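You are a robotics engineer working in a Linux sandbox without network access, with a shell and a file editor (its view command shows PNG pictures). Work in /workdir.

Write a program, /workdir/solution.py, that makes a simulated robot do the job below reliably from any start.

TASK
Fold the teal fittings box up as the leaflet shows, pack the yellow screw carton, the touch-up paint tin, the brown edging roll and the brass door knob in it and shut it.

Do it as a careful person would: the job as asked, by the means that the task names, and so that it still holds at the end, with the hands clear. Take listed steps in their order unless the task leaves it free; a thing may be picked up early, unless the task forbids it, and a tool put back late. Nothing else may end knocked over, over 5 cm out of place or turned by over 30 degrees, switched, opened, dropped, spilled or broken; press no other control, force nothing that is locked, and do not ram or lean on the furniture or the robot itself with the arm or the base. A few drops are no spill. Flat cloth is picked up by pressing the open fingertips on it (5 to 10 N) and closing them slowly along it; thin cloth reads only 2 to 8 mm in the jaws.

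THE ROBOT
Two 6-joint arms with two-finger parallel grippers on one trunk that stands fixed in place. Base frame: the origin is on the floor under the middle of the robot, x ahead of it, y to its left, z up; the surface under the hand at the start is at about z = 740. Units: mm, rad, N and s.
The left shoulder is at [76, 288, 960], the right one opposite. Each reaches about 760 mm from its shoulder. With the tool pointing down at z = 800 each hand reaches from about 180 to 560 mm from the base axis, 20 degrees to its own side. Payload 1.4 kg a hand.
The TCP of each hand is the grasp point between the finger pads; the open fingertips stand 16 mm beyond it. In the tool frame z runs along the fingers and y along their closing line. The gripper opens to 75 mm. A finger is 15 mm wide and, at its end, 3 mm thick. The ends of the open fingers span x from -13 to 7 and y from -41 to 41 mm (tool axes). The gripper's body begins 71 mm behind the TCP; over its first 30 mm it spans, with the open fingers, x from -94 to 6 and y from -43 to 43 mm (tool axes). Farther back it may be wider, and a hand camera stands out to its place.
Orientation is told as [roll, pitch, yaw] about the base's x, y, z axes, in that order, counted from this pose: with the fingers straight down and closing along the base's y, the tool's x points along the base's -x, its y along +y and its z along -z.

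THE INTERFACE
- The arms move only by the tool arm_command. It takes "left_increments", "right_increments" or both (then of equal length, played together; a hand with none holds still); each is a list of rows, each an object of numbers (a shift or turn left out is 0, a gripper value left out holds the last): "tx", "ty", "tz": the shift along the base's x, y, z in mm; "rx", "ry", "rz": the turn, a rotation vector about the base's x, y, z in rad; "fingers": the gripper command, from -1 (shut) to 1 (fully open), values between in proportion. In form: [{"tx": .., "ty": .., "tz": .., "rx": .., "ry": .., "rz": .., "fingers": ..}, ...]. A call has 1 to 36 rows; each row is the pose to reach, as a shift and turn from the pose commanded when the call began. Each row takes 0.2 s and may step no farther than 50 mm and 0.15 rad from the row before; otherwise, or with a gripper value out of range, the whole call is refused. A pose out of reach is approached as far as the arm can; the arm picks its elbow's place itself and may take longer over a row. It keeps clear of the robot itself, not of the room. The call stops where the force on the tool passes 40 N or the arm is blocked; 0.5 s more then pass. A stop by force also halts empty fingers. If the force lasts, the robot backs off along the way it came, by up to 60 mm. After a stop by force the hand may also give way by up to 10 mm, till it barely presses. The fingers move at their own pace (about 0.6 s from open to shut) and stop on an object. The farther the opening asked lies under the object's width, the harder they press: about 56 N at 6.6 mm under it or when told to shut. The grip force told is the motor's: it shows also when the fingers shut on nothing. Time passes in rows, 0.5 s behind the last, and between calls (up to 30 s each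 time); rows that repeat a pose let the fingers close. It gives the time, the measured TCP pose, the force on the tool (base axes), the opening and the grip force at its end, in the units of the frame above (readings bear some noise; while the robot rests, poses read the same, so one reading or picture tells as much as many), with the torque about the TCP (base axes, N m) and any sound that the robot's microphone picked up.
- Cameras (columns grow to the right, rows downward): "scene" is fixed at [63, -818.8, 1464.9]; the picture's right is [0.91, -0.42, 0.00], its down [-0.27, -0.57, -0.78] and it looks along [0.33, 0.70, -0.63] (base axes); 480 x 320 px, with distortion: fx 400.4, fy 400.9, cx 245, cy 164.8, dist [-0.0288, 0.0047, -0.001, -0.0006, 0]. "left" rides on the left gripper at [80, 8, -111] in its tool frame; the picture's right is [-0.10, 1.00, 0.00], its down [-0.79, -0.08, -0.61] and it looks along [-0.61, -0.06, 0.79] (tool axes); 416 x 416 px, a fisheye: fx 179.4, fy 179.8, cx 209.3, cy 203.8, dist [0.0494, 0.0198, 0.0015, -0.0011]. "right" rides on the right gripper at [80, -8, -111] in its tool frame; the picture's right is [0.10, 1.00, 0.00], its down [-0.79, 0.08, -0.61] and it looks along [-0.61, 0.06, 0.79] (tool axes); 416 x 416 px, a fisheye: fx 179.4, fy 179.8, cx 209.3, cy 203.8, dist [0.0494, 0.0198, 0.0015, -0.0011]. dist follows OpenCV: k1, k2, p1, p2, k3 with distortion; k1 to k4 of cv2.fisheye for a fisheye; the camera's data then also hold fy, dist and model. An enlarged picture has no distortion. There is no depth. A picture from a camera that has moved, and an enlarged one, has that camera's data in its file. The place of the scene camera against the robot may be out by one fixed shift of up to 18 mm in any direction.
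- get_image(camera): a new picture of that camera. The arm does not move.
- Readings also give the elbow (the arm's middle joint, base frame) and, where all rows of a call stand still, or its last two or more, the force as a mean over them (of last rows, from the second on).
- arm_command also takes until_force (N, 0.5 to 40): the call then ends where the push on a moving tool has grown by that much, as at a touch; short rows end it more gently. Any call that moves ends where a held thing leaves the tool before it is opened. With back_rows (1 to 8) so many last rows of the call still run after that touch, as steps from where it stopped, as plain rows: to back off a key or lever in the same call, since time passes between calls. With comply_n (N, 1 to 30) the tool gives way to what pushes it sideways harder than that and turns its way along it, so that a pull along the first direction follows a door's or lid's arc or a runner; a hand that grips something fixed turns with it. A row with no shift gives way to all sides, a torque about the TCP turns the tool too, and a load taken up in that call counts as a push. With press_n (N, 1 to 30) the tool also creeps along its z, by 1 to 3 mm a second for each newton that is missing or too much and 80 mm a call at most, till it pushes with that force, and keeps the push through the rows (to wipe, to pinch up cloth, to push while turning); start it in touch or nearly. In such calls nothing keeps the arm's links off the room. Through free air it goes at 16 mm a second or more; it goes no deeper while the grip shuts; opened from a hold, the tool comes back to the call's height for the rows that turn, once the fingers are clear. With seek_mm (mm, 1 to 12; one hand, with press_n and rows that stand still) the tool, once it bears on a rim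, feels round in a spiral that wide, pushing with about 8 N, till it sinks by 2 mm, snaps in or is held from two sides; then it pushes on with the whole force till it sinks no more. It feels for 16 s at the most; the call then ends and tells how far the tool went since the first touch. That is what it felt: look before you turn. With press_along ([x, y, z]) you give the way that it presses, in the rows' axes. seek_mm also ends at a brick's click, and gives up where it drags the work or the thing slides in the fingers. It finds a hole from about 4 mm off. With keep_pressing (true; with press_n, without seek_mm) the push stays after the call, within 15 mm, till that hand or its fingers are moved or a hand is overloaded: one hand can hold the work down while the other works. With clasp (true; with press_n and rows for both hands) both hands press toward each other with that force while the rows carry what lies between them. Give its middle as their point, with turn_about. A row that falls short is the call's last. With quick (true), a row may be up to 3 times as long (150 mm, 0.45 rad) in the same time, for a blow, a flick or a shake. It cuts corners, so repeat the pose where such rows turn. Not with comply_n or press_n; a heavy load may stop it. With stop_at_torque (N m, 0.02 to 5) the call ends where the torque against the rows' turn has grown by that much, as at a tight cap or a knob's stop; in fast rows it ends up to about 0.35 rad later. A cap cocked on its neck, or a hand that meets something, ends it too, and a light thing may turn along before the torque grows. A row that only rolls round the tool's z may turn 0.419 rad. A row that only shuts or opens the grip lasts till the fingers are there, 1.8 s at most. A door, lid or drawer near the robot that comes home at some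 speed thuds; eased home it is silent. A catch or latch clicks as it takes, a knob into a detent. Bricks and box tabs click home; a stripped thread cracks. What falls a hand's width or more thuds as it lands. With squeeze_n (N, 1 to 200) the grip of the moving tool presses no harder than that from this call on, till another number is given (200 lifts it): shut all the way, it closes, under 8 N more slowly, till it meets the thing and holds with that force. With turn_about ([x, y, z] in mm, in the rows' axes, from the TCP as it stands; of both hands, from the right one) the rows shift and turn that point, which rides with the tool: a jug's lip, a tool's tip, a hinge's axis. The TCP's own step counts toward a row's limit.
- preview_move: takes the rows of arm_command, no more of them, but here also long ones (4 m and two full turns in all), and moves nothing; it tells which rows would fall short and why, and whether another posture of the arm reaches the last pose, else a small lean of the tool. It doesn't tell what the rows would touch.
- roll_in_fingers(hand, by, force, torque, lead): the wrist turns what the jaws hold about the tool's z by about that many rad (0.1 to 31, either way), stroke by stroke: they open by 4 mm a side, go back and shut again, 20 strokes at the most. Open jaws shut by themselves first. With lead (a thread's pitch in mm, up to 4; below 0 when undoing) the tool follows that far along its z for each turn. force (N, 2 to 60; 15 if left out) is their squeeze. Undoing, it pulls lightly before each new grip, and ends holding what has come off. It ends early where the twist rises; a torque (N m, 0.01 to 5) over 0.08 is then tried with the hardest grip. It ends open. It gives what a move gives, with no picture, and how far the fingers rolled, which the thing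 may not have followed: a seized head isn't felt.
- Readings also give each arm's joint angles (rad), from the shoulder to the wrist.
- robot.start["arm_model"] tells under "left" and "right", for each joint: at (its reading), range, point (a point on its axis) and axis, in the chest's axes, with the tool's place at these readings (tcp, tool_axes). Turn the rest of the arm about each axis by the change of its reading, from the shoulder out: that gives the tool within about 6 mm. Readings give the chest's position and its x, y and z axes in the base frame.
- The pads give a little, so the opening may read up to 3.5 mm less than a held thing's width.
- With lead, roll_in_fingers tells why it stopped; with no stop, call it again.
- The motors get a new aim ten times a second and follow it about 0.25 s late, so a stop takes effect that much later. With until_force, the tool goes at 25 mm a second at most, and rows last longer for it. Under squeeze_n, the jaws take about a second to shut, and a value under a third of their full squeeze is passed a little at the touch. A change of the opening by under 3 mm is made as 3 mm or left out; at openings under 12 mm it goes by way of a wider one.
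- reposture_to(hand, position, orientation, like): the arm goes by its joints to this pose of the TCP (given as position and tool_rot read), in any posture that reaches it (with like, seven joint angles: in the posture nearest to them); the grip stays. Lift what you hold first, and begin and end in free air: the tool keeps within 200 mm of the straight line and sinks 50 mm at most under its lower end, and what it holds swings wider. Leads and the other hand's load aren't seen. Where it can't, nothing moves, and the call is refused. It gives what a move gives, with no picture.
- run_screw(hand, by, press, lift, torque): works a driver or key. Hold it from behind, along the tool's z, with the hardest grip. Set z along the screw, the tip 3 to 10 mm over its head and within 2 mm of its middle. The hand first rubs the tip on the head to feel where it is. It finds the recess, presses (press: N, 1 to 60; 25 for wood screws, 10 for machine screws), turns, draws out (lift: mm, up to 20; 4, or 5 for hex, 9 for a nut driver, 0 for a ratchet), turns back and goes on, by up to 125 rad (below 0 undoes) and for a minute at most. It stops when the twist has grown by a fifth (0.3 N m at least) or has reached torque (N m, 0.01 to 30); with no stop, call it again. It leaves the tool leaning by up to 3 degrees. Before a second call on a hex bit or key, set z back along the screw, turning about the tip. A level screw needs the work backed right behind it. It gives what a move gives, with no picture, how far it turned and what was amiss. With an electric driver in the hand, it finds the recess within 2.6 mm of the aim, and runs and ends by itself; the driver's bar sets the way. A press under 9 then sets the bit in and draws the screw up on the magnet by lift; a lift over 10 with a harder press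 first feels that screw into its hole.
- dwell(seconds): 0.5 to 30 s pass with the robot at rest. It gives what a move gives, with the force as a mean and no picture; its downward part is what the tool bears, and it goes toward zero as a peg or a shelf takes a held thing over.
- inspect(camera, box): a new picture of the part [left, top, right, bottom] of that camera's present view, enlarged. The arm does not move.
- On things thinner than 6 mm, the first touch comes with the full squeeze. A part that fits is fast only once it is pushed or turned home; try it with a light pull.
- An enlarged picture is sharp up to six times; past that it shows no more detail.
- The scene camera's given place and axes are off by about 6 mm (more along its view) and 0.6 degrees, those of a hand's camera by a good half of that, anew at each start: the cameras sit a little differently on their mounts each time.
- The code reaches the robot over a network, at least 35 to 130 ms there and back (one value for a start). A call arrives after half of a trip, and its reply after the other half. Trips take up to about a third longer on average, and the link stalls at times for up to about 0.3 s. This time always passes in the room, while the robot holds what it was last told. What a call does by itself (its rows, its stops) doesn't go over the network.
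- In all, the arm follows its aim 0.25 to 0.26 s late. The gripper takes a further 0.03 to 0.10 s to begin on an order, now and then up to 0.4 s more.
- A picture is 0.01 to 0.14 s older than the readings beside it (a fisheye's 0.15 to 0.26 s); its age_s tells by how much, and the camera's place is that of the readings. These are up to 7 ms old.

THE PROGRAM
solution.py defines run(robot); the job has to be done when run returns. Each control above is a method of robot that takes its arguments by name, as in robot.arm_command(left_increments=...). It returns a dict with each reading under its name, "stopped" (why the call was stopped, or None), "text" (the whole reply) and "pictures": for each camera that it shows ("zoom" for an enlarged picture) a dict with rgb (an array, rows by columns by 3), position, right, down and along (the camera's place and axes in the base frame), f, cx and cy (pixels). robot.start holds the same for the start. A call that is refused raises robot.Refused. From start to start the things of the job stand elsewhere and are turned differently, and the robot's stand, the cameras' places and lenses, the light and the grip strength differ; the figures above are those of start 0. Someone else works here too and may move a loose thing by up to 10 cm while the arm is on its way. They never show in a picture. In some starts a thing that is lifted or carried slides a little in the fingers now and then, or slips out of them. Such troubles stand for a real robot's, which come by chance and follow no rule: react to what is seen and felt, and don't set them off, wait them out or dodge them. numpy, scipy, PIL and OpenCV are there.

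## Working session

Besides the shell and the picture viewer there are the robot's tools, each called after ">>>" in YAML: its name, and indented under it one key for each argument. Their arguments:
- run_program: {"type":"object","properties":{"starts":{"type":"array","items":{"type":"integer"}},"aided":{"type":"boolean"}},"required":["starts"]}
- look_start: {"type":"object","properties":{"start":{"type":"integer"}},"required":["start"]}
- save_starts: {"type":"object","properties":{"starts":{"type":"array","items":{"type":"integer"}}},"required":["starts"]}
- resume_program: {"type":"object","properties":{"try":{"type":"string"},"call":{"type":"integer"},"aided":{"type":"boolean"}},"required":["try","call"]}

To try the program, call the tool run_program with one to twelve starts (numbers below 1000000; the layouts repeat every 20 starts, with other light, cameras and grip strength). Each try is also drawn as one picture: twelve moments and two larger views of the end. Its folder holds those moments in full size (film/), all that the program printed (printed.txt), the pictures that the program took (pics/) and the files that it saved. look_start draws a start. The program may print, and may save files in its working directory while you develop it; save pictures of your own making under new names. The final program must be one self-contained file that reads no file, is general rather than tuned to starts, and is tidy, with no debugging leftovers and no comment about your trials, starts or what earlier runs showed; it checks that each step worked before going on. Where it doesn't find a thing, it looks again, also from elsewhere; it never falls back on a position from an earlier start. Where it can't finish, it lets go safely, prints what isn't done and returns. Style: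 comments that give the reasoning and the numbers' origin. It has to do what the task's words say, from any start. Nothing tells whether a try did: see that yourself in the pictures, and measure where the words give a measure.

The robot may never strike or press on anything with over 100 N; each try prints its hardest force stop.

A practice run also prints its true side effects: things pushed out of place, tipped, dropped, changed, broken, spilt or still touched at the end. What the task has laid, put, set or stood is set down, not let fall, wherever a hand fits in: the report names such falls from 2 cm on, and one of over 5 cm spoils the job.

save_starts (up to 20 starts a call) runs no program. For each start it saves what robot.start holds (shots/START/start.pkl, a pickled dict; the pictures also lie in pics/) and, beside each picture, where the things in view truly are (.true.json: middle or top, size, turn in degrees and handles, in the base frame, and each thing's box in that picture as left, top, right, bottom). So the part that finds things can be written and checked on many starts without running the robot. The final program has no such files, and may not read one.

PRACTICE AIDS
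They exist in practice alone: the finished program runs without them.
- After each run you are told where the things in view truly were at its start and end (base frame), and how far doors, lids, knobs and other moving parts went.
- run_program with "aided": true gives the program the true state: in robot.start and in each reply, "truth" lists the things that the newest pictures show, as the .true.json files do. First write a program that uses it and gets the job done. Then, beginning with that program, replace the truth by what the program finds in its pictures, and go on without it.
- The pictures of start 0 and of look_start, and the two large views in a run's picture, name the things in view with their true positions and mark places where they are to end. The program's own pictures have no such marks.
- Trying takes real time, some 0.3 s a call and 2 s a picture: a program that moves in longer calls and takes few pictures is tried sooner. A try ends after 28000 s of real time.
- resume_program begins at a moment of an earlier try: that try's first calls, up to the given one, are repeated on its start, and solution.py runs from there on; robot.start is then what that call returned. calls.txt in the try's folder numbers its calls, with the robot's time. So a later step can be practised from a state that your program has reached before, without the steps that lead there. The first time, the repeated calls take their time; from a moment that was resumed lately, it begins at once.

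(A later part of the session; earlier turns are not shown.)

View /workdir/dev/a.png

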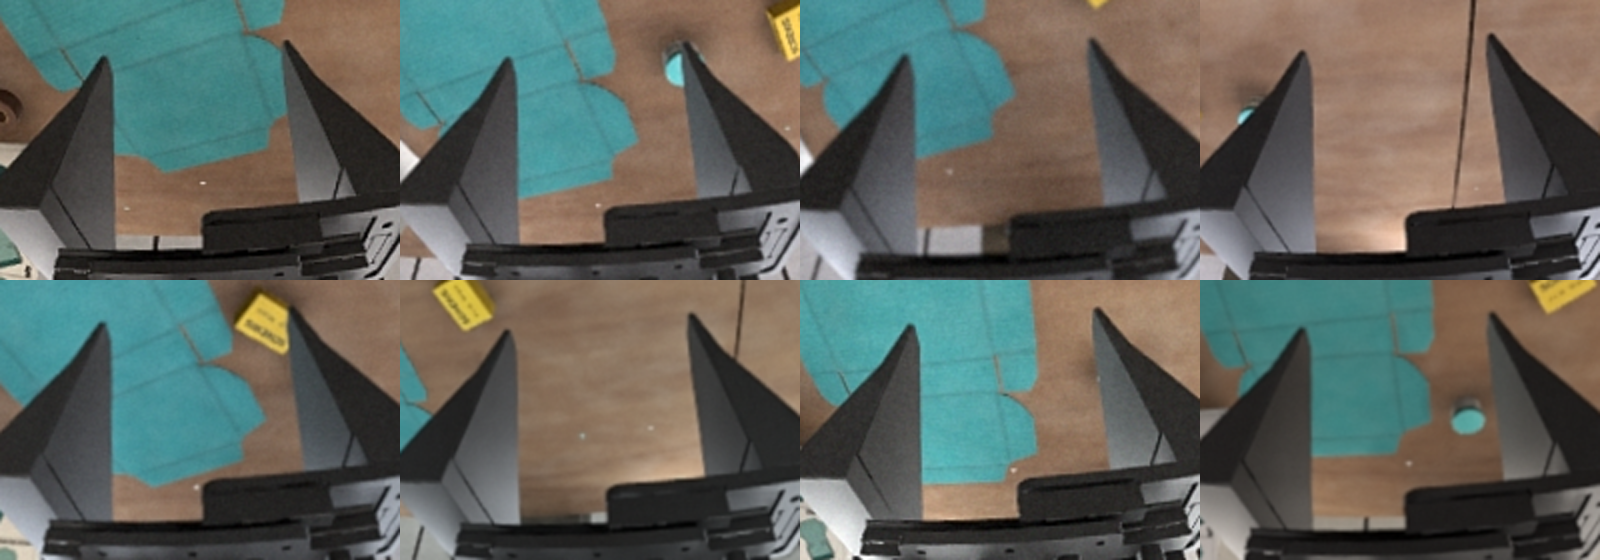

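```bash
cd /workdir; ls; ls dev
```

```text
dev
pics
runs
shots
solution.py
start0
D.pkl
a.png
b.png
ctl0.py
ctl1.py
dry.py
e1.py
e2.py
e3.py
e4.py
e5.py
e6.py
e7.py
e8.py
e9.py
e9b.py
geo.py
kin0.py
last.py
lg.py
lib0.py
m_left.png
m_right.png
m_scene.png
mk.sh
model.py
mont.py
prim.py
r1.py
r2.py
r3.py
summ.py
t1.py
t10.py
t2.py
t3.py
t4.py
t5.py
t6.py
t7.py
t8.py
t9.py
vis0.py
```

```bash
cd /workdir/dev; cat lib0.py; echo ------------; cat ctl1.py
```

```text
import numpy as np, pickle, cv2
from scipy.spatial.transform import Rotation as Rot
R0=np.diag([-1.,1,-1])
def rv(v): return Rot.from_rotvec(v).as_matrix()
def logR(R): return Rot.from_matrix(R).as_rotvec()
def rpy(r): return Rot.from_euler('xyz',r).as_matrix()@R0
LOG=[]
class Rig:
    def __init__(s,robot):
        s.r=robot; s.last=robot.start
        s.cmd={h:[s.pose(h)[0],s.pose(h)[1] if robot.start['t']>0 else R0.copy()] for h in('left','right')}
        LOG.append(('start',{}, {k:v for k,v in robot.start.items()},None))
    def call(s,name,**kw):
        r=getattr(s.r,name)(**kw)
        if 'left_position' in r: s.last=r
        LOG.append((name,kw,r,{h:[c[0].copy(),c[1].copy()] for h,c in s.cmd.items()}))
        return r
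    def pose(s,h): return np.array(s.last[h+'_position']),rpy(s.last[h+'_tool_rot'])
    def move(s,step=30,rstep=0.12,hold=0,**kw):
        """left=/right=: list of (p,R,fingers) commanded waypoints, same count"""
        hs=[h for h in('left','right') if h in kw]
        W={h:kw.pop(h) for h in hs}
        rows={h:[] for h in hs}; prev={h:tuple(s.cmd[h]) for h in hs}
        for i in range(len(W[hs[0]])):
            n=1
            for h in hs:
                p,R,f=W[h][i]
                n=max(n,int(np.ceil(np.linalg.norm(p-prev[h][0])/step)),int(np.ceil(np.linalg.norm(logR(R@prev[h][1].T))/rstep)))
            for h in hs:
                p,R,f=W[h][i]; p=np.array(p,float); w=logR(R@prev[h][1].T)
                for k in range(1,n+1):
                    rows[h].append((prev[h][0]+(p-prev[h][0])*k/n, rv(w*k/n)@prev[h][1], f))
                prev[h]=(p,R)
        for h in hs: rows[h]+=[rows[h][-1]]*hold
        N=len(rows[hs[0]])
        for a in range(0,N,36):
            args={}
            for h in hs:
                L=[]
                for p,R,f in rows[h][a:a+36]:
                    d=p-s.cmd[h][0]; w=logR(R@s.cmd[h][1].T)
                    row=dict(zip(('tx','ty','tz','rx','ry','rz'),map(float,[*d,*w])))
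                    if f is not None: row['fingers']=float(f)
                    L.append(row)
                args[h+'_increments']=L
                s.cmd[h]=[p.copy(),R.copy()]
            r=s.call('arm_command',**args,**kw)
            if r['stopped']:
                print('STOP',r['stopped'])
                for h in hs: s.cmd[h]=list(s.pose(h))
                break
        return r
def save():
    pickle.dump(LOG,open('log.pkl','wb'))
np.set_printoptions(precision=1,suppress=True,linewidth=200)
# ---- kinematics (both arms written as the right one; the left's readings are mirrored)
SY={'left':300.,'right':-300.}
QLO=np.array([-2.58309,-1.53589,0.03491,-1.53589,0.03491,-2.05949]);QHI=np.array([3.01942,2.05949,3.05433,1.53589,3.10669,2.05949])
def Rx(a): c,s=np.cos(a),np.sin(a); return np.array([[1,0,0],[0,c,-s],[0,s,c]])
def Ry(a): c,s=np.cos(a),np.sin(a); return np.array([[c,0,s],[0,1,0],[-s,0,c]])
def Rz(a): c,s=np.cos(a),np.sin(a); return np.array([[c,-s,0],[s,c,0],[0,0,1]])
def chain(h,q):
    m=1 if h=='right' else -1
    A=Rz(m*q[0]); p0=np.array([60,SY[h],960.]); p1=p0+A@[20,0,0]
    B=A@Ry(q[1]); p2=p1+B@[0,0,264]
    C=B@Ry(q[2]-np.pi/2); p3=p2+C@[245,0,60]
    D=C@Ry(q[3]-np.pi/2); p4=p3+D@[0,0,-74]
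    E=D@Rx(-m*(q[4]-np.pi/2)); F=E@Rz(-m*q[5])
    p=p4+F@[-44,0,-166.3]
    return p,F@R0,[p0,p1,p2,p3,p4,p4],[m*A[:,2],A[:,1],A[:,1],A[:,1],-m*D[:,0],-m*E[:,2]]
def fk(h,q): return chain(h,q)[:2]
def jac(h,q):
    p,R,P,A=chain(h,q)
    return np.array([np.r_[np.cross(a,p-o),a] for o,a in zip(P,A)]).T
def ik(h,p,R):
    m=1 if h=='right' else -1
    F=R@R0; W=p-F@[-44,0,-166.3]-[60,SY[h],960]
    a=np.arctan2(W[1],W[0]); L=Rz(-a)@F
    th=np.arctan2(L[0,2],L[2,2]); b=np.arcsin(np.clip(-L[1,2],-1,1)); c=np.arctan2(L[1,0],L[1,1])
    x=np.hypot(W[0],W[1])-20+74*np.sin(th); z=W[2]+74*np.cos(th)
    l1,l2=264,np.hypot(245,60); d=np.hypot(x,z)
    k=(l1*l1+d*d-l2*l2)/(2*l1*d)
    if abs(k)>1: return None
    q2=np.arctan2(x,z)-np.arccos(k)
    q3=np.arctan2(x-l1*np.sin(q2),z-l1*np.cos(q2))-q2+np.arctan2(60,245)
    return np.array([m*a,q2,q3,th-q2-q3+np.pi,np.pi/2-m*b,-m*c])
def margin(h,p,R):
    q=ik(h,p,R)
    return -9 if q is None else min((q-QLO).min(),(QHI-q).min())
def joints(r,h): return np.array(r[h+'_joint angles'])[[0,1,3,4,5,6]]
def project(c,P):
    d=np.asarray(P,float)-c['position']; x,y,z=d@c['right'],d@c['down'],d@c['along']
    k=c.get('dist')
    if c.get('model')=='fisheye':
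        r=np.hypot(x,y)+1e-9; t=np.arctan2(r,z); t2=t*t
        s=t*(1+t2*(k[0]+t2*(k[1]+t2*(k[2]+t2*k[3]))))/r; a,b=x*s,y*s
    else:
        z=np.maximum(z,1e-3); a,b=x/z,y/z
        if k is not None:
            r2=a*a+b*b; s=1+r2*(k[0]+r2*(k[1]+r2*k[4]))
            a,b=a*s+2*k[2]*a*b+k[3]*(r2+2*a*a),b*s+k[2]*(r2+2*b*b)+2*k[3]*a*b
    return np.stack([c['cx']+c['f']*a,c['cy']+c.get('fy',c['f'])*b],-1)
def zoom(g,P,w=150,cam='scene'):
    c=g.scene; x,y=project(c,P)
    return g.call('inspect',camera='scene',box=[int(x-w/2),int(y-w/3),int(x+w/2),int(y+w/3)])
def angles(r,names=None):
    return {''.join(w[0] for w in t['name'][18:].split()) if t['name'][18:] not in('lid',) else 'lid':round(t['now']) for t in r['truth'] if 'now' in t}
def boxpose(r):
    for t in r['truth']:
        if t['name']=='teal fittings box': return t['centre'],t['yaw'],t['tilt']
------------
A=np.array; rad=np.radians; deg=np.degrees
FRIC=A([3.8,16,9.5,11.5,9.5,8])/1000
TIP=A([0,0,16.]);KP=A([80,80,80,20,10,10.]);UP=A([0,0,1.]);ZERO=np.zeros(3)
OTHER={'left':'right','right':'left'}
def tipjac(h,q):
    p,R,P,X=chain(h,q); p=p+R@TIP
    return A([np.cross(a,p-o) for o,a in zip(P,X)]).T/1000
def unit(v): return A(v,float)/np.linalg.norm(v)
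class Way:
    def __init__(s,p,R,w=None,F=ZERO): s.p,s.R,s.w,s.F=A(p,float),R,w,A(F,float)
class Ctl:
    def __init__(s,robot,off):
        s.r=robot; s.last=robot.start; s.off={h:A(o)/1000 for h,o in off.items()}
        s.cmd={};s.F={};s.des={};s.dir={};s.bias={};s.scene=None;s.w={};s.quiet=();s.n=0
        for h in SY: s.sync(h); s.w[h]=s.last[h+'_gripper_width']
        LOG.append(('start',{},dict(robot.start),None))
    def state(s): return pickle.dumps((s.cmd,s.F,s.des,s.dir,s.bias,s.w,s.off))
    def q(s,h): return ik(h,A(s.last[h+'_position']),rpy(s.last[h+'_tool_rot']))
    def sync(s,h):
        s.des[h]=s.q(h); s.cmd[h]=fk(h,s.des[h]); s.dir[h]=np.zeros(6); s.bias[h]=np.zeros(6); s.F[h]=np.zeros(3)
    def call(s,name,**kw):
        r=getattr(s.r,name)(**kw); s.n+=1
        if 'left_position' in r: s.last=r
        LOG.append((name,kw,r,s.state()))
        return r
    def width(s,h): return s.last[h+'_gripper_width']
    def tip(s,h,q=None):
        p,R=fk(h,(s.q(h) if q is None else q)+s.off[h]); return p+R@TIP,R
    def aim(s,h): return s.tip(h,s.des[h])
    def home(s,h,p,r=(0,0,0)):
        s.call('reposture_to',hand=h,position=list(p),orientation=list(r)); s.sync(h); s.cmd[h]=(A(p,float),rpy(r))
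    def move(s,W,step=25,rstep=0.1,hold=0,**kw):
        hs=list(W); W={h:[w] if isinstance(w,Way) else w for h,w in W.items()}
        rows={h:[] for h in hs}; prev={h:s.aim(h) for h in hs}
        for i in range(max(len(w) for w in W.values())):
            T={h:W[h][min(i,len(W[h])-1)] for h in hs}
            n=max(1,*[int(np.ceil(x-1e-6)) for h,t in T.items() for x in(np.linalg.norm(t.F-s.F[h])/4,np.linalg.norm(t.p-prev[h][0])/step,np.linalg.norm(logR(t.R@prev[h][1].T))/rstep)])
            for h,t in T.items():
                w=logR(t.R@prev[h][1].T)
                for k in range(1,n+1):
                    Rk=rv(w*k/n)@prev[h][1]; pk=prev[h][0]+(t.p-prev[h][0])*k/n
                    q=ik(h,pk-Rk@TIP,Rk)
                    if q is None or min((q-s.off[h]-QLO).min(),(QHI-q+s.off[h]).min())<0.02: raise Exception(f'reach {h} {pk} {q}')
                    q=q-s.off[h]
                    s.dir[h]=np.clip(s.dir[h]+(q-s.des[h])/0.0015,-1,1); s.des[h]=q
                    Fk=s.F[h]+(t.F-s.F[h])*k/n
                    f=None if t.w is None else (s.w[h]+(t.w-s.w[h])*k/n if t.w>0 else 0)/37.5-1
                    rows[h].append((*fk(h,q+FRIC*s.dir[h]+s.bias[h]+tipjac(h,q).T@Fk/KP),f))
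                prev[h]=(t.p,t.R); s.F[h]=t.F
                if t.w is not None: s.w[h]=t.w
        for h in hs: rows[h]+=[rows[h][-1]]*hold
        return s.send(rows,**kw)
    def send(s,rows,**kw):
        hs=list(rows); a=0
        while a<len(rows[hs[0]]):
            args={}
            for h in hs:
                L=[]
                for p,R,f in rows[h][a:a+36]:
                    row=dict(zip(('tx','ty','tz','rx','ry','rz'),map(float,[*(p-s.cmd[h][0]),*logR(R@s.cmd[h][1].T)])))
                    if f is not None: row['fingers']=float(np.clip(f,-1,1))
                    L.append(row)
                args[h+'_increments']=L; s.cmd[h]=(p,R)
            r=s.call('arm_command',**args,**kw)
            odd=[l for l in r['text'].split('\n') if l and not l.startswith(('stops so far','t:','left_','right_','chest','left joints','right joints'))]
            if odd: print('   !!',s.n,[o[:170] for o in odd])
            if r['stopped'] and 'left the tool' in r['text']:
                for h in hs: s.cmd[h]=fk(h,s.q(h))
                a+=max(1,int(r['text'].split('stopped in row ')[1].split()[0])-1); continue
            if r['stopped'] or 'out of reach' in r['text']: raise Exception('stopped')
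            a+=36
        return r
    def settle(s,h,tol=1.0,n=3):
        for _ in range(n):
            e=s.des[h]-s.q(h)
            if np.linalg.norm(s.tip(h)[0]-s.aim(h)[0])<tol: break
            qc=ik(h,*s.cmd[h]); want=np.where(abs(e)>0.001,np.sign(e),s.dir[h])
            qc=qc+np.where(abs(e)>0.001,e,0)+FRIC*(want-s.dir[h])*0.85
            s.dir[h]=want; s.bias[h]=np.clip(qc-s.des[h]-FRIC*want,-0.02,0.02)
            s.send({h:[(*fk(h,qc),None)]})
    def force(s,h,known=1):
        q=s.q(h); e=ik(h,*s.cmd[h])-q-known*FRIC*s.dir[h]; J=tipjac(h,q); w=1/(FRIC*KP+0.03)
        return np.linalg.lstsq(J.T*w[:,None],KP*e*w,rcond=None)[0]
class Box:
    def __init__(s,x,y,a): s.o=A([x,y,740.]); s.a=a; s.B=Rz(a)
    def pitched(s,t,u):
        c=Box(*s.o[:2],s.a); c.B=s.B@Ry(rad(t)); c.o=s.p(u,0,1)-c.B@[u,0,0]; return c
    def d(s,u,v,z): return s.B@A([u,v,z],float)
    def p(s,u,v,z): return s.o+s.B@A([u,v,z],float)
    def inv(s,p): return s.B.T@(p-s.o)
def truebox(r):
    c,y,t=boxpose(r); return Box(c[0],c[1],np.radians(y+90))
OFF10={'left':[-22,1,5,18,-29,-42],'right':[-14,-4,19,-8,-17,75]}
def sh(g,h,tag=''):
    b=g.b
    i=lambda x:','.join('%.0f'%v for v in x)
    print(g.n,tag,h[0],i(b.inv(g.aim(h)[0])),'e',i(b.B.T@(g.tip(h)[0]-g.aim(h)[0])),'F',i(b.B.T@g.force(h)),'w%.0f'%g.width(h),' '.join(f'{k}{v}' for k,v in angles(g.last).items() if abs(v)>1 and k not in g.quiet))
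def grip(h,p,e,tilt=0,roll=0):
    """fingers down, closing along e; tilt (deg) about the closing line, away from the arm's foot; roll: tips toward +e"""
    t=np.cross(UP,e); t*=np.sign(t@(p-[60,SY[h],0]))
    x=-t; R=np.c_[x,np.cross(-UP,x),-UP]
    return rv(np.cross(e,UP)*rad(roll))@rv(np.cross(t,UP)*rad(tilt))@R
def look(g,cam='scene'):
    g.call('get_image',camera=cam); g.b=truebox(g.last); return g.b
def resume(robot,run,call):
    g=Ctl(robot,OFF10); L=pickle.load(open(f'/workdir/runs/{run}/log.pkl','rb'))
    g.cmd,g.F,g.des,g.dir,g.bias,g.w,g.off=pickle.loads(L[call-pickle.load(open(f'/workdir/runs/{run}/n0.pkl','rb'))][3]); g.n=call
    return g
def begin(robot,run=None,call=0):
    g=resume(robot,run,call) if run else Ctl(robot,OFF10)
    pickle.dump(call,open('n0.pkl','wb')); g.b=truebox(robot.start) if not run else look(g)
    return g
```

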